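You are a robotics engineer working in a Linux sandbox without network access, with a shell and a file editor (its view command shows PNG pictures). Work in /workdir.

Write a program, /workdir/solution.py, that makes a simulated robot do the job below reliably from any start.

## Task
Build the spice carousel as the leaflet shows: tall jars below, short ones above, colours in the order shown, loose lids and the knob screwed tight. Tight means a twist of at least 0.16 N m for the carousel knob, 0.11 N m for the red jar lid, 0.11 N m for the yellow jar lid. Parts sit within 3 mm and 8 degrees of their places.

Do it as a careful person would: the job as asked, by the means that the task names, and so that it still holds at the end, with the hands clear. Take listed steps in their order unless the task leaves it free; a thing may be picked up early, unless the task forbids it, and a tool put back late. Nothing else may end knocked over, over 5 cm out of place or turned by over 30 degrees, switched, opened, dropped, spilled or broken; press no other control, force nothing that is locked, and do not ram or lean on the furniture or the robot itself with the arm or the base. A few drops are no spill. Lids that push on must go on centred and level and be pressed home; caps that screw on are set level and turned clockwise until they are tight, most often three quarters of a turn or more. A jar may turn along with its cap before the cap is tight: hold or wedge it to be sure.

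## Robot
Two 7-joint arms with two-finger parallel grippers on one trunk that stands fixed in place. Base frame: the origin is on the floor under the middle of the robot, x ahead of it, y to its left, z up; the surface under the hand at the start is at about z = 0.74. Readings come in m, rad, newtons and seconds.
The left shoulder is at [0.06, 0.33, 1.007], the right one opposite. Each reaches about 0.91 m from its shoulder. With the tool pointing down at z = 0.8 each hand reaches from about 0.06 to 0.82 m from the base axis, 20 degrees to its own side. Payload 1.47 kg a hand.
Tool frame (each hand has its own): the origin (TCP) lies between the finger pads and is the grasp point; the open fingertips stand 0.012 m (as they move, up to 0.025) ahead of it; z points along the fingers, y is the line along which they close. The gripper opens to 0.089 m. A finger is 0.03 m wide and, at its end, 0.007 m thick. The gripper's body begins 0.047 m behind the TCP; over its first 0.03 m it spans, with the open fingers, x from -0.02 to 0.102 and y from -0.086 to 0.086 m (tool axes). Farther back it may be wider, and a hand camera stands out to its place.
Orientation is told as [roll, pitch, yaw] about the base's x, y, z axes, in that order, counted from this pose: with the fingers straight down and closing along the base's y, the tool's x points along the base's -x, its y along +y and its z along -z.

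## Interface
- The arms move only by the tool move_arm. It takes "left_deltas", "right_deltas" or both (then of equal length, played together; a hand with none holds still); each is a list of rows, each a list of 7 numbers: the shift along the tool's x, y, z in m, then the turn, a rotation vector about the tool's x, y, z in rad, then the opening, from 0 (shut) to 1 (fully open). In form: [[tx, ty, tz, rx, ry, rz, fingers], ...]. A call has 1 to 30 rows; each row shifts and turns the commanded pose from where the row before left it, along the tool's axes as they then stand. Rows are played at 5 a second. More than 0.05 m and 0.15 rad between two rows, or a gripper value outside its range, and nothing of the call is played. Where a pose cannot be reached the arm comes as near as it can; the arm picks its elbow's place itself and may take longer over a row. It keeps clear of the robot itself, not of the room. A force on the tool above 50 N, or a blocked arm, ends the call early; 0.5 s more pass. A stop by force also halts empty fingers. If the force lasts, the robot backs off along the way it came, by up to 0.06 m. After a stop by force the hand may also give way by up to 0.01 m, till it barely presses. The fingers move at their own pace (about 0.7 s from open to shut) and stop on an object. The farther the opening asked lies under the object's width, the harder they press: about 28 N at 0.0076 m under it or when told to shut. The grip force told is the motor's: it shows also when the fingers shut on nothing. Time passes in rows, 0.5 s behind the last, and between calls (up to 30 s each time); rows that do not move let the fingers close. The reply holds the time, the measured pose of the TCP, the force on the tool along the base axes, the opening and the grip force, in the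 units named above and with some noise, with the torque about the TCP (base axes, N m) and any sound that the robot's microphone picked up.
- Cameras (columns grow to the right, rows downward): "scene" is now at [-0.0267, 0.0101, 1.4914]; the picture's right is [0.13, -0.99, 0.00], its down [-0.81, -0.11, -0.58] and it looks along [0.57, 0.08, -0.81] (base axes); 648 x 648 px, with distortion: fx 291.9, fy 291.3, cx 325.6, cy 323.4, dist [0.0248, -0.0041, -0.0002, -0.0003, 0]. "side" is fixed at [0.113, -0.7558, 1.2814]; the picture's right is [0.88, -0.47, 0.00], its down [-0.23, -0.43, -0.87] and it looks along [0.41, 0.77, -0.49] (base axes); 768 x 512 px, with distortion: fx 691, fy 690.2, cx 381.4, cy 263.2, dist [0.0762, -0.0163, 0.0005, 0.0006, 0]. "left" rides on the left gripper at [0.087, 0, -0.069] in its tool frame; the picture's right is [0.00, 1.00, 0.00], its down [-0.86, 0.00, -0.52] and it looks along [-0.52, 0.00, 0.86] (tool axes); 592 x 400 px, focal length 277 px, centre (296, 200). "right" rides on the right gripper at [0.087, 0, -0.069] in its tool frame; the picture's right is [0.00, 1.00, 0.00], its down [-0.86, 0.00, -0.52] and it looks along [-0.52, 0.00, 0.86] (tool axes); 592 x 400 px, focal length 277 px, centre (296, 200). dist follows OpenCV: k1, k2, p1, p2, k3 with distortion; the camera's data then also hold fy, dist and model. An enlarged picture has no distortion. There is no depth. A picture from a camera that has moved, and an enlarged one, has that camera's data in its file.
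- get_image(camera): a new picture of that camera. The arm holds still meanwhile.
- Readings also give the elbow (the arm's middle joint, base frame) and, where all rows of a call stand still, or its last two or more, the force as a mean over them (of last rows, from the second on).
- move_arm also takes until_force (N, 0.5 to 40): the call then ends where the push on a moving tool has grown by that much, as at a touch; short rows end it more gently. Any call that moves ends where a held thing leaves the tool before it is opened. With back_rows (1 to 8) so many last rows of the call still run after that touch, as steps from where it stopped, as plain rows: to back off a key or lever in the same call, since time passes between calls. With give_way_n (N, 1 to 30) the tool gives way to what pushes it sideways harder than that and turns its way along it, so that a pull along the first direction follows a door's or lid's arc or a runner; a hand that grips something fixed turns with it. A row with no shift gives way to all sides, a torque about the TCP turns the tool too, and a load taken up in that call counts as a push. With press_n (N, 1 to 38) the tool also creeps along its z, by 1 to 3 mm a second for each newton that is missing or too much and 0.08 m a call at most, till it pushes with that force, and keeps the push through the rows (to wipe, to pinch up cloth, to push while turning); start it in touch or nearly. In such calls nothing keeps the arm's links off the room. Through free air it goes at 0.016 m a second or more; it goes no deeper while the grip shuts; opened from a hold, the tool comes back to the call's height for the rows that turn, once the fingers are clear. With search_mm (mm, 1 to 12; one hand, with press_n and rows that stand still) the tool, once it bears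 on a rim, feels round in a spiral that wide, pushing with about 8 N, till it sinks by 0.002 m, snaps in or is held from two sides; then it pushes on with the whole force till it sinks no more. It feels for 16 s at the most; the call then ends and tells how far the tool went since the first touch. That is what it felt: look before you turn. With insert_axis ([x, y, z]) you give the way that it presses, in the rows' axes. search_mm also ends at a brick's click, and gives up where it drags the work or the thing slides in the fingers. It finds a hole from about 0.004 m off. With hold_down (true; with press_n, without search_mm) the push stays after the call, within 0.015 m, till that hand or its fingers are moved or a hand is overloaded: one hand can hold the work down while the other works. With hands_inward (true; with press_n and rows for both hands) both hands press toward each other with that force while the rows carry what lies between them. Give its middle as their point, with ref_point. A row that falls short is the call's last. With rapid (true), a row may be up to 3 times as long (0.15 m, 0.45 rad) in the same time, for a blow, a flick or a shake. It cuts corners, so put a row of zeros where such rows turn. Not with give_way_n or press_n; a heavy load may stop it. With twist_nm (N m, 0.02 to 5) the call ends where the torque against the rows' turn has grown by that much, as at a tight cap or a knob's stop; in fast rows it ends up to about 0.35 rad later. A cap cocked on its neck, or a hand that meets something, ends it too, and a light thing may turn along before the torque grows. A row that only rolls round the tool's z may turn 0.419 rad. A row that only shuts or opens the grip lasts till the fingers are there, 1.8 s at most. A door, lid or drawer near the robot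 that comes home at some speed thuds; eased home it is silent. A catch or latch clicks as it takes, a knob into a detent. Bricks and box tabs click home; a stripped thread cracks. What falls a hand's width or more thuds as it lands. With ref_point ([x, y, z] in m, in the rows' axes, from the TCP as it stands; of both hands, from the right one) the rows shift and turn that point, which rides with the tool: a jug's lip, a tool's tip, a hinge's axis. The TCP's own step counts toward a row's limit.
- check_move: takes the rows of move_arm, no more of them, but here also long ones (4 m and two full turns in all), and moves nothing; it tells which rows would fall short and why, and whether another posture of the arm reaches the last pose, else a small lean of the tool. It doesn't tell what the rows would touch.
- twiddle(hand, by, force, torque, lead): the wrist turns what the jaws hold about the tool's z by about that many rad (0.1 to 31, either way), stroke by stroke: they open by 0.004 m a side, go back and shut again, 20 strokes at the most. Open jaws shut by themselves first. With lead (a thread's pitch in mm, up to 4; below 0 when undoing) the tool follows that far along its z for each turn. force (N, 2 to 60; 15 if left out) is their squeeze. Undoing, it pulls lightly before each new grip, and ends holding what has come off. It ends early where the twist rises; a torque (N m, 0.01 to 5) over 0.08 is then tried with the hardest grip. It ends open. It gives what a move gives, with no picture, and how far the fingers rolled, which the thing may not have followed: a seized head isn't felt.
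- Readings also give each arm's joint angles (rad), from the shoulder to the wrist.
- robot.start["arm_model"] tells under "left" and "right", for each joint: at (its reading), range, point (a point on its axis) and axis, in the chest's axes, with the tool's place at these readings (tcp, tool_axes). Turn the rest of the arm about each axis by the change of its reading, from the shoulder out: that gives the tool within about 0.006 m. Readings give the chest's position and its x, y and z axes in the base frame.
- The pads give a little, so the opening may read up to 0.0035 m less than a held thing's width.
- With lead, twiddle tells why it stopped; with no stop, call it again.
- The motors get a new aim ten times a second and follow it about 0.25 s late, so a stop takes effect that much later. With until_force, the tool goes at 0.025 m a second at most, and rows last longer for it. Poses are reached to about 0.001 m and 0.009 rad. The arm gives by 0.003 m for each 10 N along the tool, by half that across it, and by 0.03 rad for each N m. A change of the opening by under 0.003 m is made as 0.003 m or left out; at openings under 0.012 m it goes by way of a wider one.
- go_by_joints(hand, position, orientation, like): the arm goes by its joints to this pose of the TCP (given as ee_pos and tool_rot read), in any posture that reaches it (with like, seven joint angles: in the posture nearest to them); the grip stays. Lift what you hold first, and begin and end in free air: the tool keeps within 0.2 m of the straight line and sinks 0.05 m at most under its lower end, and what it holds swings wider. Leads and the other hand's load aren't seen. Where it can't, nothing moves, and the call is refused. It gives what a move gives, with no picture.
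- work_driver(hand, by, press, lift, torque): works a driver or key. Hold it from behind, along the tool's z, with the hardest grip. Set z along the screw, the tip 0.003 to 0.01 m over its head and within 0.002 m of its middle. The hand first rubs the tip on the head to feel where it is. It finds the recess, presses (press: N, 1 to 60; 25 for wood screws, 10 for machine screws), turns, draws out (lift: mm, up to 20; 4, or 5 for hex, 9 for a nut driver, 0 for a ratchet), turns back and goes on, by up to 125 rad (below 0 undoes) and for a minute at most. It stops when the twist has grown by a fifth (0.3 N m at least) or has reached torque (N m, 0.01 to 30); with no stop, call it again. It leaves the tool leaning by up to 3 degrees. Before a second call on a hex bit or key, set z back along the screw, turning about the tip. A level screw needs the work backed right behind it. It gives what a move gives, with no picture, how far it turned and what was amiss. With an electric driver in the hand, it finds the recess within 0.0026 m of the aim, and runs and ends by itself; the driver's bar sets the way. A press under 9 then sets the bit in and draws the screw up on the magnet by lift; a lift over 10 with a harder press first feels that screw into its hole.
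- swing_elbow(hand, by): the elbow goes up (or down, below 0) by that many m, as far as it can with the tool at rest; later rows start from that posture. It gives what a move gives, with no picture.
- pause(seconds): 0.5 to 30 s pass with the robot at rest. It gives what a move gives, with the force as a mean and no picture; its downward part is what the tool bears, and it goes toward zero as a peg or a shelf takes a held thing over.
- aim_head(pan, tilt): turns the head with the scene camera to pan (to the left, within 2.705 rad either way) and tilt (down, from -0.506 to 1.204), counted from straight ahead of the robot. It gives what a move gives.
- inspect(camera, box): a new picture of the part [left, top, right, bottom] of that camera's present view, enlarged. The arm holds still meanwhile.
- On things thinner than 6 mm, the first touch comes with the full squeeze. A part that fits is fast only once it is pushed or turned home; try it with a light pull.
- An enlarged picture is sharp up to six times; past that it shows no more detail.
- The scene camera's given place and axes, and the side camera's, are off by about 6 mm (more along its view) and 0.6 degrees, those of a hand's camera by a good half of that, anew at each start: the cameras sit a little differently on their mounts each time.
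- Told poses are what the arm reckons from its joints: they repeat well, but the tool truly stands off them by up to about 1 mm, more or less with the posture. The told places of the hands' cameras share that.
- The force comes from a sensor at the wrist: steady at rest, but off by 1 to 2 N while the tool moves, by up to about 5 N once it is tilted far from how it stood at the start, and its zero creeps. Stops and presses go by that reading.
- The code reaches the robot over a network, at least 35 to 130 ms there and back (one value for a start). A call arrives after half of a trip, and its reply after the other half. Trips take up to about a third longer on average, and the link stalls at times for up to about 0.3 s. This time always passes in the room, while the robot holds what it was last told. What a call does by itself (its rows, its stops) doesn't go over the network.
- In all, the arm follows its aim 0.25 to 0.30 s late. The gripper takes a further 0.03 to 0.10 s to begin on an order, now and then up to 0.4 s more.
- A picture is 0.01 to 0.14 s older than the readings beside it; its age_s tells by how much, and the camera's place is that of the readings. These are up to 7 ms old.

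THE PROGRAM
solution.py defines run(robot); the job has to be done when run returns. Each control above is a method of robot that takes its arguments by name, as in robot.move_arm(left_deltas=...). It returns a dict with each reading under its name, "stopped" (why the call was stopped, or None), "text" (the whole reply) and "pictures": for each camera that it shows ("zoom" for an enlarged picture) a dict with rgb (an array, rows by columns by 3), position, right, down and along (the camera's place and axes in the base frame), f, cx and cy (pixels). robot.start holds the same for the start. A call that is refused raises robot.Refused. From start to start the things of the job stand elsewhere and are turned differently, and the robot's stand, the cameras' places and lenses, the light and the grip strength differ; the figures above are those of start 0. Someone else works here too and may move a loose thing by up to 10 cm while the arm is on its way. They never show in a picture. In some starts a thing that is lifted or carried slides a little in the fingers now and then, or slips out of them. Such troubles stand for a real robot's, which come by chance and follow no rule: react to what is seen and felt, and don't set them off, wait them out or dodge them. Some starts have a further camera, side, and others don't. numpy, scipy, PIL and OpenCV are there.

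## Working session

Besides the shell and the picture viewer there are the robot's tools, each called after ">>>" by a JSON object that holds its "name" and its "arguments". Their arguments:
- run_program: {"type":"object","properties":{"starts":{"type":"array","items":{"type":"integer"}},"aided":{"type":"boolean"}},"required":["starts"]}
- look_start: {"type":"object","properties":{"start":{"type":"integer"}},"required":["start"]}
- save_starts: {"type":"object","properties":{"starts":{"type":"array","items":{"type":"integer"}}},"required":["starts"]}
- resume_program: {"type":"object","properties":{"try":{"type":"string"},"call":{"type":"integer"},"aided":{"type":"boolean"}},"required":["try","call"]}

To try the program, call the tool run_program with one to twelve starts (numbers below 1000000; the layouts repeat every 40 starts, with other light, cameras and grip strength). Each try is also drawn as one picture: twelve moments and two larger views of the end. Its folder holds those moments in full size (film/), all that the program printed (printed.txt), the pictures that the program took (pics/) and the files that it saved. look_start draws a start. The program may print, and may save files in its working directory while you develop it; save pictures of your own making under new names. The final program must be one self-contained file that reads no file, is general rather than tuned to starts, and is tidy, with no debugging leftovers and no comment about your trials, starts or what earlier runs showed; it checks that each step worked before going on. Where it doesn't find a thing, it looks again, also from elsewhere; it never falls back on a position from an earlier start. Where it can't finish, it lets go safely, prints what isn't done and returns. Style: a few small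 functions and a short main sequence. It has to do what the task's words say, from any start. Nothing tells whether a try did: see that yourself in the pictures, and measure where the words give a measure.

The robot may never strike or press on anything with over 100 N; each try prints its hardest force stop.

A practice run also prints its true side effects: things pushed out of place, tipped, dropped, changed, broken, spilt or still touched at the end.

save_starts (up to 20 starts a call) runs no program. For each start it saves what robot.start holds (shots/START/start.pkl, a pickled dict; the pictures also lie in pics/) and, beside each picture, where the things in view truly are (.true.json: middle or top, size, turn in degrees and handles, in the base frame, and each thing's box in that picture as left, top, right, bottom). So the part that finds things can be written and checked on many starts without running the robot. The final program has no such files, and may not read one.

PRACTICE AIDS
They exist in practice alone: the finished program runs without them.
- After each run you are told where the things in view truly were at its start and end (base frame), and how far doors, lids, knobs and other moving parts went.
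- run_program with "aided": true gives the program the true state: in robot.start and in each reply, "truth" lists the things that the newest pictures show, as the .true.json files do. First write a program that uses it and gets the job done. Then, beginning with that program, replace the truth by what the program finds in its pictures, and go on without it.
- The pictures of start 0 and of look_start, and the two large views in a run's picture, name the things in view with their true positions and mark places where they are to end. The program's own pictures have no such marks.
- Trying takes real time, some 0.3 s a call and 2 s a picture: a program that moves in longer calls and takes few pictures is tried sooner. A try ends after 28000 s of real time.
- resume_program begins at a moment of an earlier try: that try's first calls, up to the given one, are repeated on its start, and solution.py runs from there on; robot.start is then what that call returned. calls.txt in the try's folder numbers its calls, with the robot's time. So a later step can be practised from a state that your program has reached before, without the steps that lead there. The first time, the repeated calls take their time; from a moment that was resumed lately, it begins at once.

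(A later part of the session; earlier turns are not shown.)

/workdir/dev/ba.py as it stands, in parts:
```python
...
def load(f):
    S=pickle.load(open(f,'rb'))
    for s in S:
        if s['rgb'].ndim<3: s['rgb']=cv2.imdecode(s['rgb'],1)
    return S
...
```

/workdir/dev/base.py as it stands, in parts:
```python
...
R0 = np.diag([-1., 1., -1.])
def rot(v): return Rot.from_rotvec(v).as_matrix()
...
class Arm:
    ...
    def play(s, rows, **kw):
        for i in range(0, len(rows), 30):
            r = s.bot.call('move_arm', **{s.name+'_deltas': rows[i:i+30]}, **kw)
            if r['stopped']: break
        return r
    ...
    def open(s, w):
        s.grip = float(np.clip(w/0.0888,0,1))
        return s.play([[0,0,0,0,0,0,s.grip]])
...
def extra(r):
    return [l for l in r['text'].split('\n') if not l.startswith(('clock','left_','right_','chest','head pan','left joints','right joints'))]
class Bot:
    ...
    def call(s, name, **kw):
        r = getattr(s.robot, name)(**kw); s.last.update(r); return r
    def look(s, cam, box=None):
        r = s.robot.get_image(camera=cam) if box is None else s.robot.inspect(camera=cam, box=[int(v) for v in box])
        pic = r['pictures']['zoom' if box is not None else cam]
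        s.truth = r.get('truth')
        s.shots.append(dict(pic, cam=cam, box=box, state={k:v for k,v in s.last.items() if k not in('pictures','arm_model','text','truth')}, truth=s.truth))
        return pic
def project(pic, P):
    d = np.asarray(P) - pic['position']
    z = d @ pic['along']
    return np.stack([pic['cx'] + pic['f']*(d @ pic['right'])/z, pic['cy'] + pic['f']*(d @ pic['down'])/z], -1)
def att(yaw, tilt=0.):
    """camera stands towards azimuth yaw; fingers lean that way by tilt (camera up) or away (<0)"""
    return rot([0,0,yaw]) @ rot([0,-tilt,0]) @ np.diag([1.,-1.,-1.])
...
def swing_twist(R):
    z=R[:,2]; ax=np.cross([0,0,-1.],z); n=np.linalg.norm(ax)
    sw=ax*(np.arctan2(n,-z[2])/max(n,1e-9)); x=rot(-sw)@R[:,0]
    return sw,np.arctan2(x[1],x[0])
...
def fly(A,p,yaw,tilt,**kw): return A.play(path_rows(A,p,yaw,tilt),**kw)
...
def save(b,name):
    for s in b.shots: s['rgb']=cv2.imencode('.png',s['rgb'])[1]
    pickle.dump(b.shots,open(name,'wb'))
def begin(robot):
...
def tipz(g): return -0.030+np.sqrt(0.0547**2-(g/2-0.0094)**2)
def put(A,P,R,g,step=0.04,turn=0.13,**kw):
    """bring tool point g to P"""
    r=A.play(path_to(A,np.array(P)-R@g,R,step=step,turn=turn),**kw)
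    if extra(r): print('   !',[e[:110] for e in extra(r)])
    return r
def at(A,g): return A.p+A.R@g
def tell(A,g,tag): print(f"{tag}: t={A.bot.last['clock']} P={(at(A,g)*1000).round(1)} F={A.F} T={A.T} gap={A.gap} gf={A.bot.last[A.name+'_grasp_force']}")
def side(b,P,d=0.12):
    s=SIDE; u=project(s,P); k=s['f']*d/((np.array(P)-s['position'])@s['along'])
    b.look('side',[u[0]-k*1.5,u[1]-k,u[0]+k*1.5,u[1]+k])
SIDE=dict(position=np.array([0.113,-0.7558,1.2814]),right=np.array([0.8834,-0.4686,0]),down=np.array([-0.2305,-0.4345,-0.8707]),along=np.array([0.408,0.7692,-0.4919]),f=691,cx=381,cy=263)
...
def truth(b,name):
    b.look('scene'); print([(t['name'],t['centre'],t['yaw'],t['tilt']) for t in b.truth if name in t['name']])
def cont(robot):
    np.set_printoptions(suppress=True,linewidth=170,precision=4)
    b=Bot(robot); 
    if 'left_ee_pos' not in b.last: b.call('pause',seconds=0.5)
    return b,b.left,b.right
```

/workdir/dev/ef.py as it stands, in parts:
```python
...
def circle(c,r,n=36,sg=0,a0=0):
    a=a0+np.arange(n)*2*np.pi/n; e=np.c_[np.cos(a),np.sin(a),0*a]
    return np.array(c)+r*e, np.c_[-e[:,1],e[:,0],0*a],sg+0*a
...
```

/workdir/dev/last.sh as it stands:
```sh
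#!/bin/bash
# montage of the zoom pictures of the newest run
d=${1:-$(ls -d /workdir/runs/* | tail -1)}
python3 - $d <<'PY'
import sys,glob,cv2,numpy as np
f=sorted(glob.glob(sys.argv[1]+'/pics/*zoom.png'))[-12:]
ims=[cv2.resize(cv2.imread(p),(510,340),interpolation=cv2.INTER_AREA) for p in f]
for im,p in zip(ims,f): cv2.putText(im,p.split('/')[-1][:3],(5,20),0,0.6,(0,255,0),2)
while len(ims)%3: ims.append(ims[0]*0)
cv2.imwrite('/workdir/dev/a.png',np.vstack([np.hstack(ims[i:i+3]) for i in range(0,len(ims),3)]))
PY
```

View /workdir/dev/a.png

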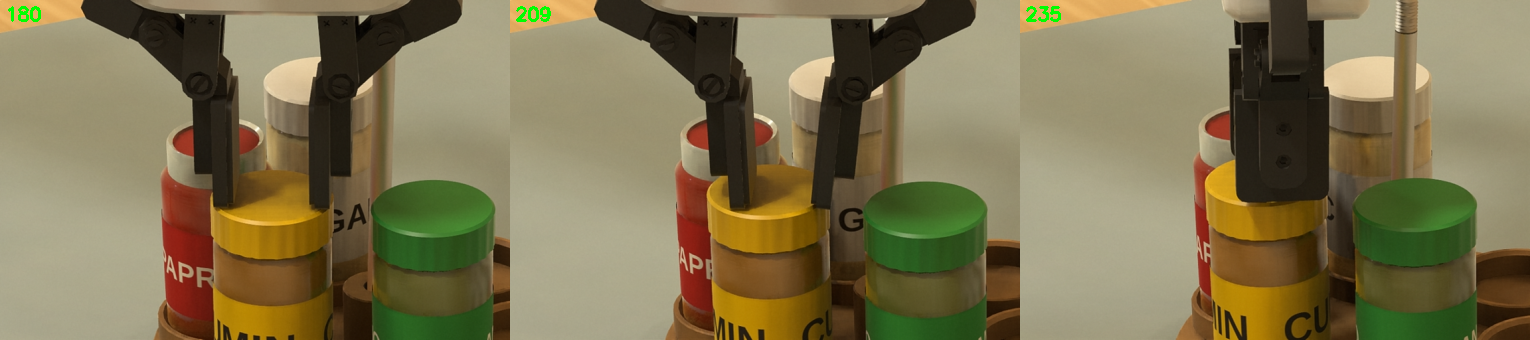

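```bash
cd /workdir
python3 - <<'EOF'
import json,glob,numpy as np,cv2
ims=[]
for s in range(40):
    T={}
    for f in glob.glob(f'shots/{s}/pics/*.true.json'):
        for t in json.load(open(f))['things']: T[(t['name'],tuple(t['centre']))]=t
    im=np.full((260,380,3),255,np.uint8)
    uv=lambda c:(int(210-c[1]*300),int(300-(c[0])*300))
    for (n,c),t in T.items():
        col={'paprika':(0,0,255),'chili':(0,0,255),'cumin':(0,200,255),'turmeric':(0,200,255),'oregano':(0,160,0),'coriander':(0,160,0),'salt':(255,0,0),'thyme':(255,0,0),'pepper':(0,0,0),'cloves':(0,0,0),'garlic':(180,180,180),'ginger':(180,180,180)}.get(n.split()[0],(40,80,140))
        tall=t['size'][2]>0.06 or 'foot' in n or t['tilt']>30
        cv2.circle(im,uv(c),int(min(t['size'][0],t['size'][1])*150),col,-1 if tall else 1)
    f=[c for n,c in T if 'foot' in n][0]
    cv2.putText(im,f'{s} ({f[0]:.2f},{f[1]:.2f})',(5,15),0,0.5,(0,0,0),1); cv2.rectangle(im,(0,0),(379,219),(200,200,200))
    ims.append(im[:220])
cv2.imwrite('dev/a.png',cv2.resize(np.vstack([np.hstack(ims[i:i+5]) for i in range(0,40,5)]),None,fx=0.85,fy=0.85,interpolation=cv2.INTER_AREA))
EOF
cat > dev/e6.py <<'EOF'
def run(robot):
    b,A,B=begin(robot)
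    rod=np.array([0.624,0.0885,0.885]); R=att(-0.4,0.5); g=np.array([0,0,0.015]); A.grip=0.3
    put(A,rod+0.1*Z,R,g); put(A,rod,R,g); A.open(0); tell(A,g,'grip')
    put(A,rod+0.12*Z,R,g); b.call('pause',seconds=1); tell(A,g,'up'); truth(b,'foot')
    P=np.array([0.73,0.12,0.885])
    put(A,P+0.12*Z,R,g); put(A,P+0.01*Z,R,g); put(A,P-0.01*Z,R,g,until_force=8); tell(A,g,'down'); A.open(0.03); put(A,P+0.12*Z,R,g); truth(b,'foot')
EOF
cat dev/base.py dev/e6.py > solution.py
```

```text
(no output)
```

View /workdir/dev/a.png

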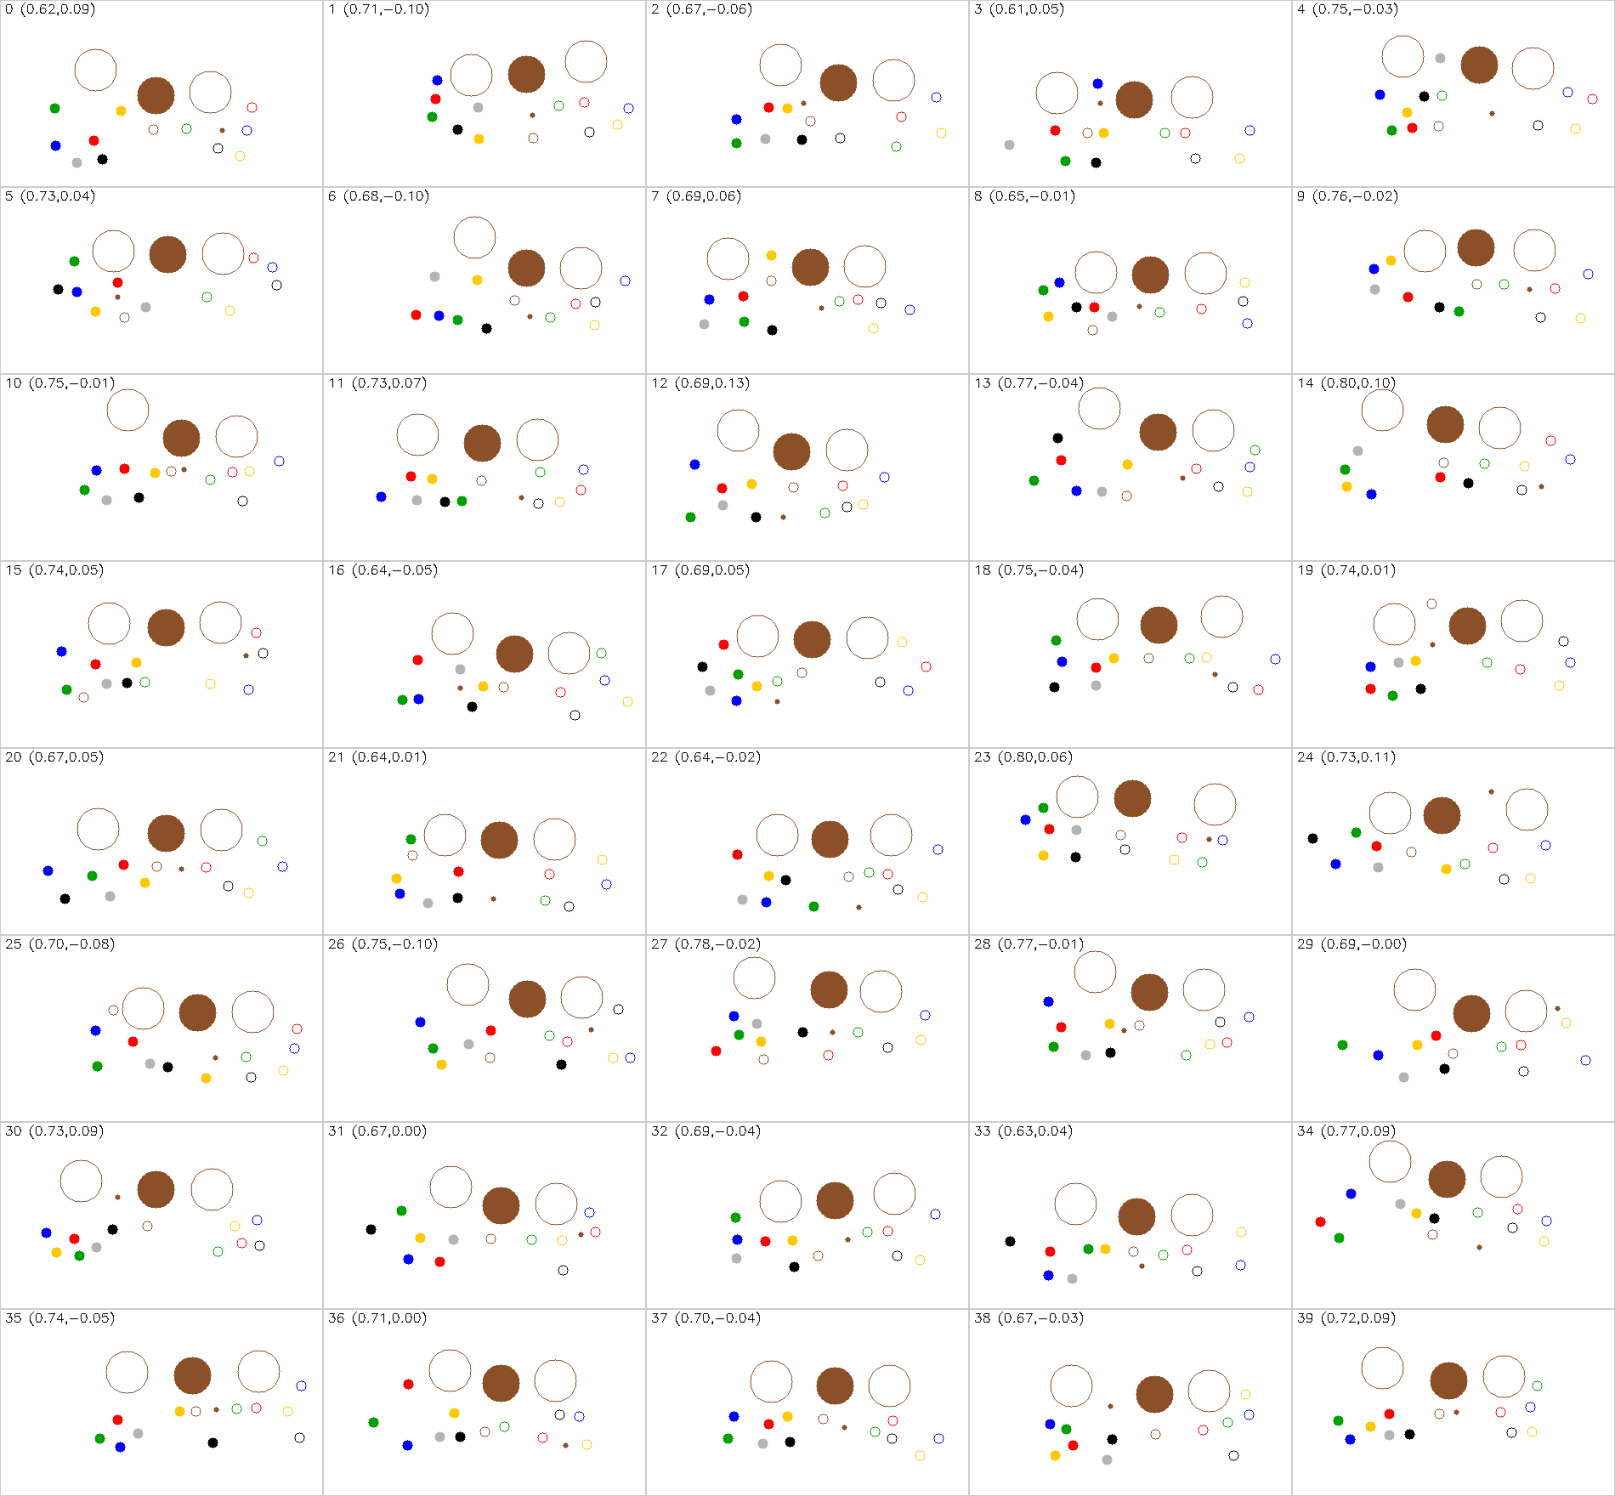

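>>> {"name": "run_program", "arguments": {"starts": [0], "aided": true}}

```text
start 0: the program ran to its end; ended at 28 s after 14 calls; force stops 0; side effects: none; picture: runs/018_start0/film.png
truly, at the start (base frame, m): carousel foot middle [0.624, 0.089, 0.831], turned -89.0 degrees; glide ring middle [0.493, 0.097, 0.75], turned -4.0 degrees; spacer sleeve middle [0.489, -0.17, 0.781], turned -43.0 degrees; carousel tray middle [0.725, 0.326, 0.761], turned 62.0 degrees; paprika jar middle [0.449, 0.333, 0.787], turned 84.0 degrees; cumin jar middle [0.566, 0.226, 0.787], turned -80.0 degrees; oregano jar middle [0.576, 0.486, 0.788], turned -152.0 degrees; salt jar middle [0.429, 0.483, 0.788], turned -24.0 degrees; pepper jar middle [0.374, 0.3, 0.788], turned -123.0 degrees; garlic jar middle [0.362, 0.399, 0.788], turned -132.0 degrees; carousel tray middle [0.637, -0.126, 0.761], turned -89.0 degrees; chili jar middle [0.579, -0.289, 0.772], turned -140.0 degrees; turmeric jar middle [0.387, -0.243, 0.773], turned -52.0 degrees; coriander jar middle [0.495, -0.033, 0.773], turned -116.0 degrees; thyme jar middle [0.488, -0.268, 0.773], turned -148.0 degrees; cloves jar middle [0.417, -0.154, 0.773], turned 133.0 degrees
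truly, at the end (base frame, m): carousel foot middle [0.711, 0.128, 0.831], turned -97.0 degrees; glide ring middle [0.493, 0.097, 0.75], turned -4.0 degrees; spacer sleeve middle [0.489, -0.17, 0.781], turned -43.0 degrees; carousel tray middle [0.725, 0.326, 0.761], turned 62.0 degrees; paprika jar middle [0.449, 0.333, 0.787], turned 84.0 degrees; cumin jar middle [0.566, 0.226, 0.787], turned -80.0 degrees; oregano jar middle [0.576, 0.486, 0.788], turned -152.0 degrees; salt jar middle [0.429, 0.483, 0.788], turned -24.0 degrees; pepper jar middle [0.374, 0.3, 0.788], turned -123.0 degrees; garlic jar middle [0.362, 0.399, 0.788], turned -132.0 degrees; carousel tray middle [0.637, -0.126, 0.761], turned -89.0 degrees; chili jar middle [0.579, -0.289, 0.772], turned -140.0 degrees; turmeric jar middle [0.387, -0.243, 0.773], turned -52.0 degrees; coriander jar middle [0.495, -0.033, 0.773], turned -116.0 degrees; thyme jar middle [0.488, -0.268, 0.773], turned -148.0 degrees; cloves jar middle [0.417, -0.154, 0.773], turned 133.0 degrees
grip: t=15.9 P=[624.7  87.7 884.7] F=[ 1.8  2.2 -0.5] T=[0.01 0.04 0.  ] gap=0.0081 gf=27.3
up: t=19.6 P=[ 623.3   87.2 1005.2] F=[ 0.6 -0.4 -9.3] T=[ 0.11  0.14 -0.02] gap=0.0076 gf=28.2
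[('carousel foot', [0.622, 0.088, 0.951], -98.0, 0)]
   ! ['stopped in row 1 (left hand): the force on the tool changed by as much as was asked; the commanded pose now li']
down: t=24.2 P=[730.3 119.3 891.9] F=[-1.1  0.4 -6.8] T=[ 0.1   0.18 -0.02] gap=0.0076 gf=27.9
[('carousel foot', [0.711, 0.128, 0.831], -97.0, 0)]
```

```bash
cd /workdir
grep -n "" runs/017_start0/calls.txt | sed -n '130,160p' | tr '\n' ';'
```

```text
130:130 186.8 s move_arm;131:131 186.9 s get_image;132:132 188.7 s move_arm;133:133 188.7 s get_image;134:134 190.5 s move_arm;135:135 190.6 s get_image;136:136 192.4 s move_arm;137:137 192.4 s get_image;138:138 194.2 s move_arm;139:139 194.3 s get_image;140:140 195.5 s move_arm;141:141 196.4 s move_arm;142:142 199.6 s move_arm;143:143 200.4 s move_arm;144:144 201.2 s move_arm;145:145 202.2 s move_arm;146:146 203.1 s move_arm;147:147 203.9 s move_arm;148:148 205.1 s move_arm;149:149 205.2 s get_image;150:150 207.8 s move_arm;151:151 207.8 s get_image;152:152 207.9 s inspect;153:153 209.7 s move_arm;154:154 209.8 s get_image;155:155 211.6 s move_arm;156:156 211.6 s get_image;157:157 213.4 s move_arm;158:158 213.5 s get_image;159:159 215.2 s move_arm;160:160 215.3 s get_image;
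```

```bash
cd /workdir && cat > dev/e7.py <<'EOF'
def yw(b,name):
    b.look('scene'); t=[t for t in b.truth if name in t['name']]
    return (t[0]['centre'],t[0]['yaw'],t[0]['tilt']) if t else None
def run(robot):
    b,A,B=cont(robot); jar=np.array([0.566,0.074,0.861]); g=np.array([0,0,tipz(0.043)-0.008])
    def turn(a,n,**kw): return A.play([[0,0,0,0,0,a/n,A.grip]]*n+[[0,0,0,0,0,0,A.grip]]*4,**kw)
    def st(tag): print(f"{tag} z={at(A,g)[2]*1000:.1f} yaw={np.degrees(swing_twist(A.R)[1]):.1f} F={A.F} T={A.T} TB={B.T} FB={B.F} gap={A.gap}",yw(b,'cumin'),[e[:150] for e in extra(b.last)])
    put(A,jar,att(0.55,0),g); st('0')
    RB=att(0.3+np.pi,-0.9); gB=np.array([0,0,tipz(0.042)-0.008]); P=np.array([*jar[:2],0.810]); B.grip=0.06/0.0888
    put(B,[0.4,-0.2,1.0],att(0.3+np.pi-0.5,-0.5),gB); print(b.last['right_joint angles'])
    put(B,P-0.1*RB[:,2]+0.05*Z,RB,gB); print(b.last['right_joint angles'],b.last['right_elbow']); tell(B,gB,'B')
    for d in (0.06,0.03,0.015,0,0): put(B,P-d*RB[:,2],RB,gB); tell(B,gB,'B')
    side(b,jar,0.15); B.open(0.02); tell(B,gB,'grip'); side(b,jar,0.08); A.open(0.03); st('grip')
    for i in range(16): turn(0.07,1); st('t')
    side(b,jar,0.08)
EOF
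cat dev/base.py dev/e7.py > solution.py
```

```text
(no output)
```

>>> {"name": "resume_program", "arguments": {"try": "017_start0", "call": 143, "aided": true}}

```text
start 0: the program ran to its end; ended at 243 s after 47 calls; force stops 0; side effects: spice jar cumin is still touched; spice jar cumin lid is still touched; picture: runs/019_start0/film.png
truly, at the start (base frame, m): carousel foot middle [0.624, 0.089, 0.831], turned -89.0 degrees; glide ring middle [0.493, 0.097, 0.75], turned -4.0 degrees; spacer sleeve middle [0.489, -0.17, 0.781], turned -43.0 degrees; carousel tray middle [0.725, 0.326, 0.761], turned 62.0 degrees; paprika jar middle [0.449, 0.333, 0.787], turned 84.0 degrees; cumin jar middle [0.566, 0.226, 0.787], turned -80.0 degrees; oregano jar middle [0.576, 0.486, 0.788], turned -152.0 degrees; salt jar middle [0.429, 0.483, 0.788], turned -24.0 degrees; pepper jar middle [0.374, 0.3, 0.788], turned -123.0 degrees; garlic jar middle [0.362, 0.399, 0.788], turned -132.0 degrees; carousel tray middle [0.637, -0.126, 0.761], turned -89.0 degrees; chili jar middle [0.579, -0.289, 0.772], turned -140.0 degrees; turmeric jar middle [0.387, -0.243, 0.773], turned -52.0 degrees; coriander jar middle [0.495, -0.033, 0.773], turned -116.0 degrees; thyme jar middle [0.488, -0.268, 0.773], turned -148.0 degrees; cloves jar middle [0.417, -0.154, 0.773], turned 133.0 degrees
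truly, at the end (base frame, m): carousel foot middle [0.624, 0.089, 0.831], turned -89.0 degrees; spacer sleeve middle [0.489, -0.17, 0.781], turned -43.0 degrees; carousel tray middle [0.624, 0.088, 0.788], turned 44.0 degrees; paprika jar middle [0.581, 0.131, 0.817], turned 38.0 degrees; cumin jar middle [0.567, 0.075, 0.816], turned 4.0 degrees; oregano jar middle [0.607, 0.034, 0.819], turned -79.0 degrees; salt jar middle [0.429, 0.483, 0.788], turned -24.0 degrees; pepper jar middle [0.374, 0.3, 0.788], turned -123.0 degrees; garlic jar middle [0.638, 0.144, 0.82], turned 123.0 degrees; carousel tray middle [0.637, -0.126, 0.761], turned -89.0 degrees; chili jar middle [0.579, -0.289, 0.772], turned -140.0 degrees; turmeric jar middle [0.387, -0.243, 0.773], turned -52.0 degrees; coriander jar middle [0.495, -0.033, 0.773], turned -116.0 degrees; thyme jar middle [0.488, -0.268, 0.773], turned -148.0 degrees; cloves jar middle [0.417, -0.154, 0.773], turned 133.0 degrees; ginger jar middle [0.392, -0.321, 0.773], turned -54.0 degrees
7 gf=28.4
grip z=861.0 yaw=31.6 F=[-0.8  1.7  1.3] T=[0.06 0.09 0.01] TB=[ 0.   -0.09 -0.08] FB=[ 0.5 -1.6  0.3] gap=0.0423 ([0.566, 0.074, 0.816], 9.0, 2) []
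t z=861.0 yaw=27.7 F=[-0.7  2.3  0.7] T=[0.26 0.06 0.14] TB=[-0.15 -0.07 -0.23] FB=[ 0.1 -2.3  1. ] gap=0.0423 ([0.566, 0.074, 0.816], 9.0, 2) []
t z=860.9 yaw=23.9 F=[-1.2  2.2  0.4] T=[0.28 0.06 0.16] TB=[-0.12 -0.06 -0.24] FB=[ 0.4 -2.2  0.9] gap=0.0423 ([0.566, 0.074, 0.816], 9.0, 2) []
t z=860.9 yaw=19.8 F=[-1.   2.   0.3] T=[0.35 0.05 0.21] TB=[-0.16 -0.05 -0.27] FB=[ 0.5 -2.3  1.1] gap=0.0423 ([0.566, 0.074, 0.816], 9.0, 2) []
t z=860.8 yaw=16.0 F=[-0.4  2.5  0.2] T=[0.29 0.04 0.21] TB=[-0.21 -0.09 -0.26] FB=[ 0.3 -1.8  1.3] gap=0.0423 ([0.566, 0.074, 0.816], 9.0, 2) []
t z=860.7 yaw=12.3 F=[-0.1  1.5  0.3] T=[0.35 0.1  0.4 ] TB=[-0.29  0.03 -0.48] FB=[ 0.  -1.4  1.3] gap=0.0423 ([0.566, 0.074, 0.816], 7.0, 3) []
t z=860.9 yaw=8.4 F=[ 0.1 -0.3  0.4] T=[0.21 0.09 0.59] TB=[-0.21  0.02 -0.63] FB=[-0.2  0.1  1.1] gap=0.0423 ([0.567, 0.074, 0.816], 4.0, 3) []
t z=861.0 yaw=4.2 F=[ 0.3 -0.4  0.2] T=[0.04 0.05 0.55] TB=[-0.07  0.03 -0.59] FB=[-0.4  0.1  1. ] gap=0.0428 ([0.567, 0.074, 0.816], 4.0, 3) []
t z=860.9 yaw=0.2 F=[-0.1 -0.1  0.3] T=[-0.05  0.05  0.5 ] TB=[-0.09  0.02 -0.55] FB=[-0.5  0.3  0.7] gap=0.0428 ([0.567, 0.075, 0.816], 4.0, 3) []
t z=860.8 yaw=-3.8 F=[ 0.9 -0.6  0.4] T=[0.   0.03 0.46] TB=[-0.07 -0.03 -0.5 ] FB=[-0.8  0.7  0.4] gap=0.0428 ([0.567, 0.075, 0.816], 4.0, 3) []
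t z=860.8 yaw=-8.1 F=[ 0.8 -0.7  0.3] T=[0.03 0.06 0.39] TB=[-0.09 -0.02 -0.46] FB=[-0.8  0.8  0.2] gap=0.0428 ([0.567, 0.075, 0.816], 4.0, 3) []
t z=860.8 yaw=-12.0 F=[-0.1 -0.2  0.6] T=[0.   0.1  0.34] TB=[-0.1   0.06 -0.4 ] FB=[-0.1  0.2  0.6] gap=0.0428 ([0.567, 0.075, 0.816], 4.0, 3) []
t z=860.9 yaw=-16.0 F=[ 0.4 -0.6  0.3] T=[0.05 0.05 0.33] TB=[-0.1   0.02 -0.37] FB=[-0.2  0.7  0.5] gap=0.0428 ([0.567, 0.075, 0.816], 4.0, 3) []
t z=860.9 yaw=-20.2 F=[ 0.3 -0.4  0.5] T=[-0.01  0.07  0.33] TB=[-0.07  0.01 -0.39] FB=[-0.2  0.7  0.3] gap=0.0428 ([0.567, 0.075, 0.816], 4.0, 3) []
t z=860.9 yaw=-24.1 F=[ 1.  -1.1  0.3] T=[0.05 0.05 0.36] TB=[-0.08 -0.03 -0.41] FB=[-0.6  1.1  0.6] gap=0.0428 ([0.567, 0.075, 0.816], 4.0, 3) []
t z=861.1 yaw=-28.2 F=[ 0.3 -0.4  0.5] T=[0.03 0.08 0.22] TB=[-0.07  0.01 -0.27] FB=[-0.4  0.3  0.4] gap=0.0423 ([0.567, 0.075, 0.816], 5.0, 3) []
t z=861.0 yaw=-31.8 F=[ 0.2 -1.   0.4] T=[0.06 0.03 0.49] TB=[-0.1  -0.03 -0.55] FB=[0.1 1.1 0.5] gap=0.042 ([0.567, 0.075, 0.816], 4.0, 3) []
```

```bash
cd /workdir && cut -c1-250 runs/019_start0/printed.txt | head -22; bash dev/last.sh
```

```text
0 z=861.2 yaw=31.4 F=[ 0.1 -0.3  0.5] T=[0.04 0.01 0.01] TB=[-0.02 -0.04 -0.01] FB=[-0.2  0.2 -0.2] gap=0.0473 ([0.566, 0.072, 0.816], 9.0, 2) []
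[0.817, -0.724, -0.223, 2.639, -0.641, 0.953, -2.014]
[0.74, 0.093, 0.019, 2.248, -1.688, 0.36, -1.145] [0.1179, -0.2758, 1.294]
B: t=210.0 P=[493.1  51.2 923.2] F=[ 0.   0.4 -0.1] T=[-0.03 -0.02 -0.05] gap=0.0599 gf=0.1
B: t=211.2 P=[520.8  60.2 848.2] F=[0.  0.4 0.2] T=[-0.04  0.   -0.06] gap=0.0599 gf=0.1
B: t=212.0 P=[542.9  67.3 828.5] F=[-0.1  0.2 -0.5] T=[-0.01 -0.07 -0.04] gap=0.0599 gf=0.1
B: t=212.8 P=[555.8  70.3 819.8] F=[ 0.1  0.3 -0.2] T=[-0.01 -0.03 -0.05] gap=0.0599 gf=0.0
B: t=213.6 P=[565.1  73.6 809. ] F=[-0.3 -0.1 -0.2] T=[ 0.01 -0.06 -0.01] gap=0.0599 gf=0.0
B: t=214.3 P=[566.5  73.9 810.1] F=[-0.4  0.2  0. ] T=[-0.02 -0.06 -0.05] gap=0.0599 gf=0.0
grip: t=215.8 P=[566.6  73.9 810.4] F=[-0.1 -0.1  0.4] T=[-0.04 -0.1  -0.06] gap=0.0417 gf=28.4
grip z=861.0 yaw=31.6 F=[-0.8  1.7  1.3] T=[0.06 0.09 0.01] TB=[ 0.   -0.09 -0.08] FB=[ 0.5 -1.6  0.3] gap=0.0423 ([0.566, 0.074, 0.816], 9.0, 2) []
t z=861.0 yaw=27.7 F=[-0.7  2.3  0.7] T=[0.26 0.06 0.14] TB=[-0.15 -0.07 -0.23] FB=[ 0.1 -2.3  1. ] gap=0.0423 ([0.566, 0.074, 0.816], 9.0, 2) []
t z=860.9 yaw=23.9 F=[-1.2  2.2  0.4] T=[0.28 0.06 0.16] TB=[-0.12 -0.06 -0.24] FB=[ 0.4 -2.2  0.9] gap=0.0423 ([0.566, 0.074, 0.816], 9.0, 2) []
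t z=860.9 yaw=19.8 F=[-1.   2.   0.3] T=[0.35 0.05 0.21] TB=[-0.16 -0.05 -0.27] FB=[ 0.5 -2.3  1.1] gap=0.0423 ([0.566, 0.074, 0.816], 9.0, 2) []
t z=860.8 yaw=16.0 F=[-0.4  2.5  0.2] T=[0.29 0.04 0.21] TB=[-0.21 -0.09 -0.26] FB=[ 0.3 -1.8  1.3] gap=0.0423 ([0.566, 0.074, 0.816], 9.0, 2) []
t z=860.7 yaw=12.3 F=[-0.1  1.5  0.3] T=[0.35 0.1  0.4 ] TB=[-0.29  0.03 -0.48] FB=[ 0.  -1.4  1.3] gap=0.0423 ([0.566, 0.074, 0.816], 7.0, 3) []
t z=860.9 yaw=8.4 F=[ 0.1 -0.3  0.4] T=[0.21 0.09 0.59] TB=[-0.21  0.02 -0.63] FB=[-0.2  0.1  1.1] gap=0.0423 ([0.567, 0.074, 0.816], 4.0, 3) []
t z=861.0 yaw=4.2 F=[ 0.3 -0.4  0.2] T=[0.04 0.05 0.55] TB=[-0.07  0.03 -0.59] FB=[-0.4  0.1  1. ] gap=0.0428 ([0.567, 0.074, 0.816], 4.0, 3) []
t z=860.9 yaw=0.2 F=[-0.1 -0.1  0.3] T=[-0.05  0.05  0.5 ] TB=[-0.09  0.02 -0.55] FB=[-0.5  0.3  0.7] gap=0.0428 ([0.567, 0.075, 0.816], 4.0, 3) []
t z=860.8 yaw=-3.8 F=[ 0.9 -0.6  0.4] T=[0.   0.03 0.46] TB=[-0.07 -0.03 -0.5 ] FB=[-0.8  0.7  0.4] gap=0.0428 ([0.567, 0.075, 0.816], 4.0, 3) []
t z=860.8 yaw=-8.1 F=[ 0.8 -0.7  0.3] T=[0.03 0.06 0.39] TB=[-0.09 -0.02 -0.46] FB=[-0.8  0.8  0.2] gap=0.0428 ([0.567, 0.075, 0.816], 4.0, 3) []
t z=860.8 yaw=-12.0 F=[-0.1 -0.2  0.6] T=[0.   0.1  0.34] TB=[-0.1   0.06 -0.4 ] FB=[-0.1  0.2  0.6] gap=0.0428 ([0.567, 0.075, 0.816], 4.0, 3) []
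```

View /workdir/dev/a.png

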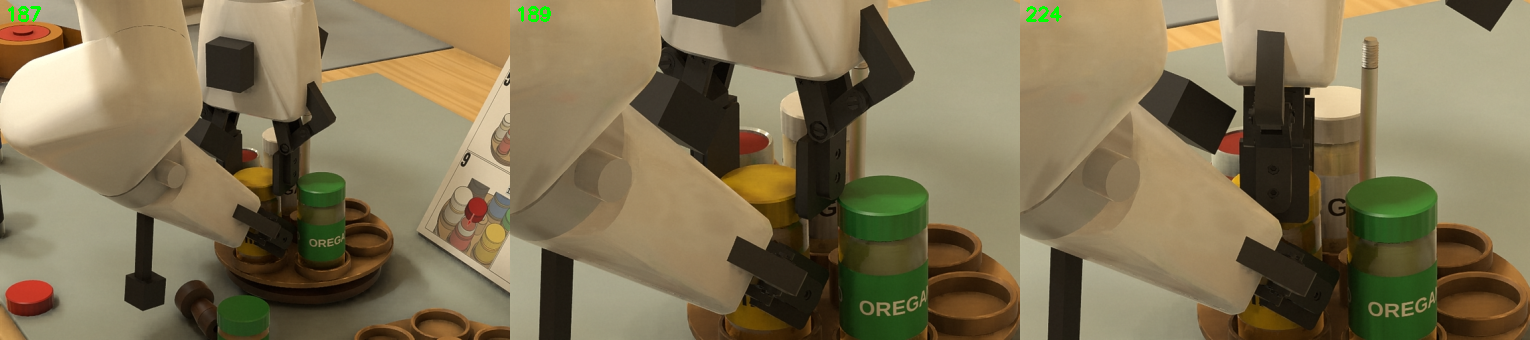

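```bash
cd /workdir
cat > dev/e6.py <<'EOF'
def run(robot):
    b,A,B=begin(robot)
    fly(A,[0.35,0.55,1.1],0.35,0.5)
    P=np.array([0.45,-0.15,0.92]); v=P+0.12*Z-SIDE['position']; v/=np.linalg.norm(v)
    x=np.cross(v,Z); x/=np.linalg.norm(x); y=-v; z=np.cross(x,y)
    if z[2]>0: y=-y; z=-z
    R=np.c_[x,y,z]; B.grip=0.043/0.0888
    put(B,P,R,np.zeros(3)); put(B,P,R,np.zeros(3)); b.call('pause',seconds=1); side(b,P-0.12*z,0.17)
    R=R@rot([0,0,-np.pi/2]); put(B,P,R,np.zeros(3)); put(B,P,R,np.zeros(3)); b.call('pause',seconds=1); side(b,P-0.12*z,0.17)
    save(b,'hand.pkl')
EOF
cat dev/base.py dev/e6.py > solution.py
```

```text
(no output)
```

>>> {"name": "run_program", "arguments": {"starts": [0]}}

```text
start 0: the program crashed; ended at 15 s after 7 calls; force stops 0; side effects: none; picture: runs/020_start0/film.png
truly, at the start (base frame, m): carousel foot middle [0.624, 0.089, 0.831], turned -89.0 degrees; glide ring middle [0.493, 0.097, 0.75], turned -4.0 degrees; spacer sleeve middle [0.489, -0.17, 0.781], turned -43.0 degrees; carousel tray middle [0.725, 0.326, 0.761], turned 62.0 degrees; paprika jar middle [0.449, 0.333, 0.787], turned 84.0 degrees; cumin jar middle [0.566, 0.226, 0.787], turned -80.0 degrees; oregano jar middle [0.576, 0.486, 0.788], turned -152.0 degrees; salt jar middle [0.429, 0.483, 0.788], turned -24.0 degrees; pepper jar middle [0.374, 0.3, 0.788], turned -123.0 degrees; garlic jar middle [0.362, 0.399, 0.788], turned -132.0 degrees; carousel tray middle [0.637, -0.126, 0.761], turned -89.0 degrees; chili jar middle [0.579, -0.289, 0.772], turned -140.0 degrees; turmeric jar middle [0.387, -0.243, 0.773], turned -52.0 degrees; coriander jar middle [0.495, -0.033, 0.773], turned -116.0 degrees; thyme jar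 middle [0.488, -0.268, 0.773], turned -148.0 degrees; cloves jar middle [0.417, -0.154, 0.773], turned 133.0 degrees
truly, at the end (base frame, m): carousel foot middle [0.624, 0.089, 0.831], turned -89.0 degrees; glide ring middle [0.493, 0.097, 0.75], turned -4.0 degrees; spacer sleeve middle [0.489, -0.17, 0.781], turned -43.0 degrees; carousel tray middle [0.725, 0.326, 0.761], turned 62.0 degrees; paprika jar middle [0.449, 0.333, 0.787], turned 84.0 degrees; cumin jar middle [0.566, 0.226, 0.787], turned -80.0 degrees; oregano jar middle [0.576, 0.486, 0.788], turned -152.0 degrees; salt jar middle [0.429, 0.483, 0.788], turned -24.0 degrees; pepper jar middle [0.374, 0.3, 0.788], turned -123.0 degrees; garlic jar middle [0.362, 0.399, 0.788], turned -132.0 degrees; carousel tray middle [0.637, -0.126, 0.761], turned -89.0 degrees; chili jar middle [0.579, -0.289, 0.772], turned -140.0 degrees; turmeric jar middle [0.387, -0.243, 0.773], turned -52.0 degrees; coriander jar middle [0.495, -0.033, 0.773], turned -116.0 degrees; thyme jar middle [0.488, -0.268, 0.773], turned -148.0 degrees; cloves jar middle [0.417, -0.154, 0.773], turned 133.0 degrees
Traceback (most recent call last):
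  File "solution.py", line 131, in run
    put(B,P,R,np.zeros(3)); put(B,P,R,np.zeros(3)); b.call('pause',seconds=1); side(b,P-0.12*z,0.17)
                                                                               ~~~~^^^^^^^^^^^^^^^^^
  File "solution.py", line 114, in side
    b.look('side',[u[0]-k*1.5,u[1]-k,u[0]+k*1.5,u[1]+k])
    ~~~~~~^^^^^^^^^^^^^^^^^^^^^^^^^^^^^^^^^^^^^^^^^^^^^^
  File "solution.py", line 50, in look
    r = s.robot.get_image(camera=cam) if box is None else s.robot.inspect(camera=cam, box=[int(v) for v in box])
                                                          ~~~~~~~~~~~~~~~^^^^^^^^^^^^^^^^^^^^^^^^^^^^^^^^^^^^^^^
Refused: -22 is not a number from 0 to 512
```

```bash
cd /workdir/dev && python3 - <<'EOF'
from ba import *
S=load('../runs/020_start0/hand.pkl'); out=[]
for k,s in enumerate(S):
    st=s['state']; p=np.array(st['right_ee_pos']); R=Rot.from_euler('xyz',st['right_tool_rot']).as_matrix()@R0
    a,z=np.meshgrid(np.arange(-0.15,0.15,0.0004),np.arange(-0.29,0.04,0.0004))
    u=project(s,p+a[...,None]*R[:,k]+z[...,None]*R[:,2]).astype(np.float32)
    im=cv2.remap(s['rgb'][...,::-1].copy(),u[...,0],u[...,1],cv2.INTER_CUBIC); im=(255*(im/255.)**0.6).astype(np.uint8)
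    for v in range(-14,15,2): cv2.line(im,(int((v/100+0.15)/0.0004),0),(int((v/100+0.15)/0.0004),830),(0,255,0) if v else (0,0,255),1); cv2.putText(im,str(v),(int((v/100+0.15)/0.0004),12),0,0.4,(0,0,0))
    for v in range(-28,4,2): cv2.line(im,(0,int((v/100+0.29)/0.0004)),(750,int((v/100+0.29)/0.0004)),(0,255,0) if v else (0,0,255),1); cv2.putText(im,str(v),(0,int((v/100+0.29)/0.0004)),0,0.4,(0,0,0))
    out.append(im)
cv2.imwrite('a.png',np.hstack(out))
EOF
```

```text
Traceback (most recent call last):
  File "<stdin>", line 2, in <module>
  File "/workdir/dev/ba.py", line 6, in load
    S=pickle.load(open(f,'rb'))
                  ~~~~^^^^^^^^
FileNotFoundError: [Errno 2] No such file or directory: '../runs/020_start0/hand.pkl'
```

View /workdir/dev/a.png

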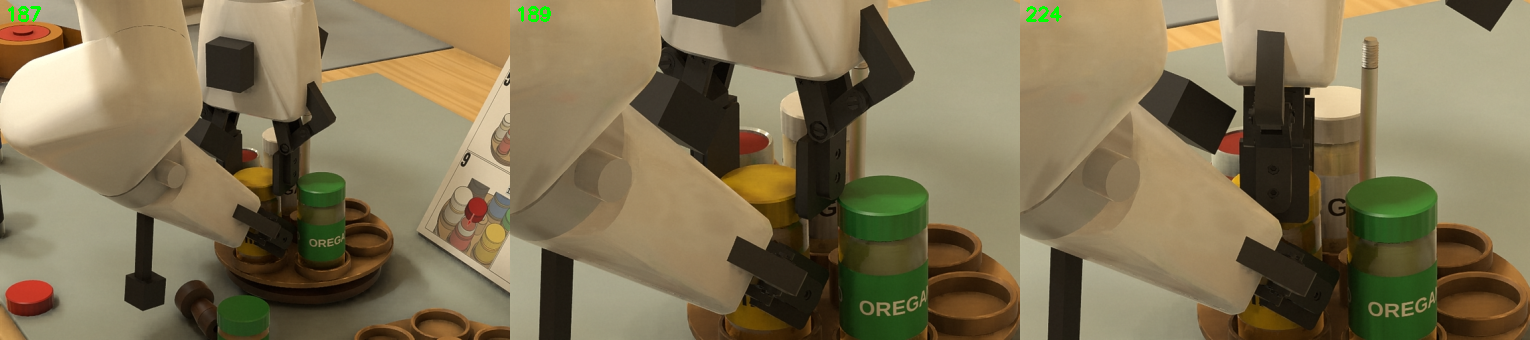

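```bash
cd /workdir && python3 - <<'EOF'
s=open('dev/base.py').read()
s=s.replace("    b.look('side',[u[0]-k*1.5","    u=np.clip(u,[k*1.5,k],[768-k*1.5,512-k])\n    b.look('side',[u[0]-k*1.5")
open('dev/base.py','w').write(s)
EOF
sed -i 's/P=np.array(\[0.45,-0.15,0.92\])/P=np.array([0.45,-0.15,0.88])/' dev/e6.py; cat dev/base.py dev/e6.py > solution.py
```

```text
(no output)
```

>>> {"name": "resume_program", "arguments": {"try": "020_start0", "call": 0}}

```text
refused: call: 1 to 6 in that try
```

```bash
cd /workdir/dev && python3 - <<'EOF'
from ba import *
import glob
S=load(sorted(glob.glob('../runs/*/hand.pkl'))[-1]); out=[]
for k,s in enumerate(S):
    st=s['state']; p=np.array(st['right_ee_pos']); R=Rot.from_euler('xyz',st['right_tool_rot']).as_matrix()@R0
    a,z=np.meshgrid(np.arange(-0.15,0.15,0.0004),np.arange(-0.29,0.04,0.0004))
    u=project(s,p+a[...,None]*R[:,k]+z[...,None]*R[:,2]).astype(np.float32)
    im=cv2.remap(s['rgb'][...,::-1].copy(),u[...,0],u[...,1],cv2.INTER_CUBIC); im=(255*(im/255.)**0.6).astype(np.uint8)
    for v in range(-14,15,2): cv2.line(im,(int((v/100+0.15)/0.0004),0),(int((v/100+0.15)/0.0004),830),(0,255,0) if v else (0,0,255),1); cv2.putText(im,str(v),(int((v/100+0.15)/0.0004),12),0,0.4,(0,0,0))
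    for v in range(-28,4,2): cv2.line(im,(0,int((v/100+0.29)/0.0004)),(750,int((v/100+0.29)/0.0004)),(0,255,0) if v else (0,0,255),1); cv2.putText(im,str(v),(0,int((v/100+0.29)/0.0004)),0,0.4,(0,0,0))
    out.append(im)
cv2.imwrite('a.png',np.hstack(out))
EOF
```

```text
Traceback (most recent call last):
  File "<stdin>", line 3, in <module>
IndexError: list index out of range
```

View /workdir/dev/a.png

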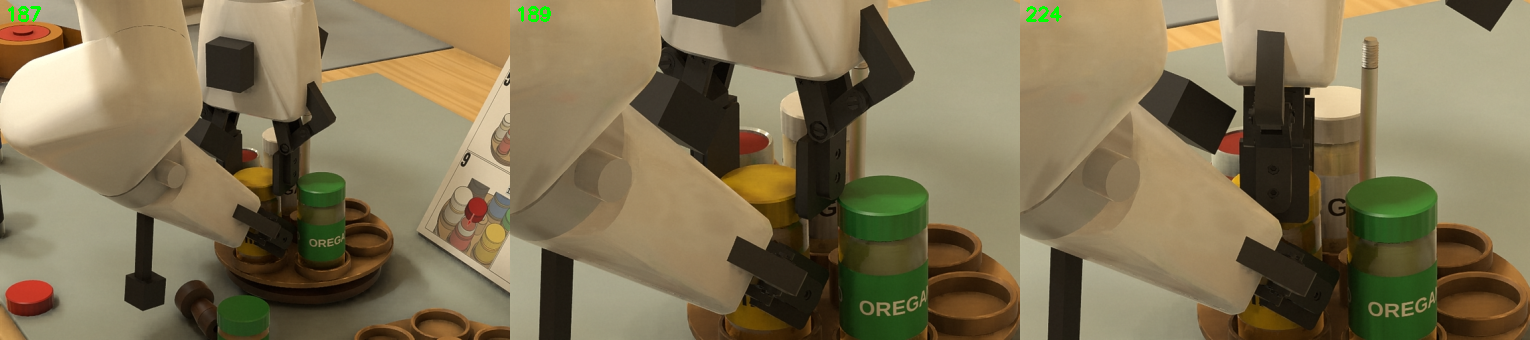

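>>> {"name": "run_program", "arguments": {"starts": [0]}}

```text
start 0: the program ran to its end; ended at 20 s after 11 calls; force stops 0; side effects: none; picture: runs/021_start0/film.png
truly, at the start (base frame, m): carousel foot middle [0.624, 0.089, 0.831], turned -89.0 degrees; glide ring middle [0.493, 0.097, 0.75], turned -4.0 degrees; spacer sleeve middle [0.489, -0.17, 0.781], turned -43.0 degrees; carousel tray middle [0.725, 0.326, 0.761], turned 62.0 degrees; paprika jar middle [0.449, 0.333, 0.787], turned 84.0 degrees; cumin jar middle [0.566, 0.226, 0.787], turned -80.0 degrees; oregano jar middle [0.576, 0.486, 0.788], turned -152.0 degrees; salt jar middle [0.429, 0.483, 0.788], turned -24.0 degrees; pepper jar middle [0.374, 0.3, 0.788], turned -123.0 degrees; garlic jar middle [0.362, 0.399, 0.788], turned -132.0 degrees; carousel tray middle [0.637, -0.126, 0.761], turned -89.0 degrees; chili jar middle [0.579, -0.289, 0.772], turned -140.0 degrees; turmeric jar middle [0.387, -0.243, 0.773], turned -52.0 degrees; coriander jar middle [0.495, -0.033, 0.773], turned -116.0 degrees; thyme jar middle [0.488, -0.268, 0.773], turned -148.0 degrees; cloves jar middle [0.417, -0.154, 0.773], turned 133.0 degrees
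truly, at the end (base frame, m): carousel foot middle [0.624, 0.089, 0.831], turned -89.0 degrees; glide ring middle [0.493, 0.097, 0.75], turned -4.0 degrees; spacer sleeve middle [0.489, -0.17, 0.781], turned -43.0 degrees; carousel tray middle [0.725, 0.326, 0.761], turned 62.0 degrees; paprika jar middle [0.449, 0.333, 0.787], turned 84.0 degrees; cumin jar middle [0.566, 0.226, 0.787], turned -80.0 degrees; oregano jar middle [0.576, 0.486, 0.788], turned -152.0 degrees; salt jar middle [0.429, 0.483, 0.788], turned -24.0 degrees; pepper jar middle [0.374, 0.3, 0.788], turned -123.0 degrees; garlic jar middle [0.362, 0.399, 0.788], turned -132.0 degrees; carousel tray middle [0.637, -0.126, 0.761], turned -89.0 degrees; chili jar middle [0.579, -0.289, 0.772], turned -140.0 degrees; turmeric jar middle [0.387, -0.243, 0.773], turned -52.0 degrees; coriander jar middle [0.495, -0.033, 0.773], turned -116.0 degrees; thyme jar middle [0.488, -0.268, 0.773], turned -148.0 degrees; cloves jar middle [0.417, -0.154, 0.773], turned 133.0 degrees
```

```bash
cd /workdir/dev && python3 - <<'EOF'
from ba import *
import glob
S=load(sorted(glob.glob('../runs/*/hand.pkl'))[-1]); out=[]
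for k,s in enumerate(S):
    st=s['state']; p=np.array(st['right_ee_pos']); R=Rot.from_euler('xyz',st['right_tool_rot']).as_matrix()@R0
    a,z=np.meshgrid(np.arange(-0.15,0.15,0.0004),np.arange(-0.29,0.04,0.0004))
    u=project(s,p+a[...,None]*R[:,k]+z[...,None]*R[:,2]).astype(np.float32)
    im=cv2.remap(s['rgb'][...,::-1].copy(),u[...,0],u[...,1],cv2.INTER_CUBIC); im=(255*(im/255.)**0.6).astype(np.uint8)
    for v in range(-14,15,2): cv2.line(im,(int((v/100+0.15)/0.0004),0),(int((v/100+0.15)/0.0004),830),(0,255,0) if v else (0,0,255),1); cv2.putText(im,str(v),(int((v/100+0.15)/0.0004),12),0,0.4,(0,0,0))
    for v in range(-28,4,2): cv2.line(im,(0,int((v/100+0.29)/0.0004)),(750,int((v/100+0.29)/0.0004)),(0,255,0) if v else (0,0,255),1); cv2.putText(im,str(v),(0,int((v/100+0.29)/0.0004)),0,0.4,(0,0,0))
    out.append(im)
cv2.imwrite('a.png',np.hstack(out))
EOF
```

```text
(no output)
```

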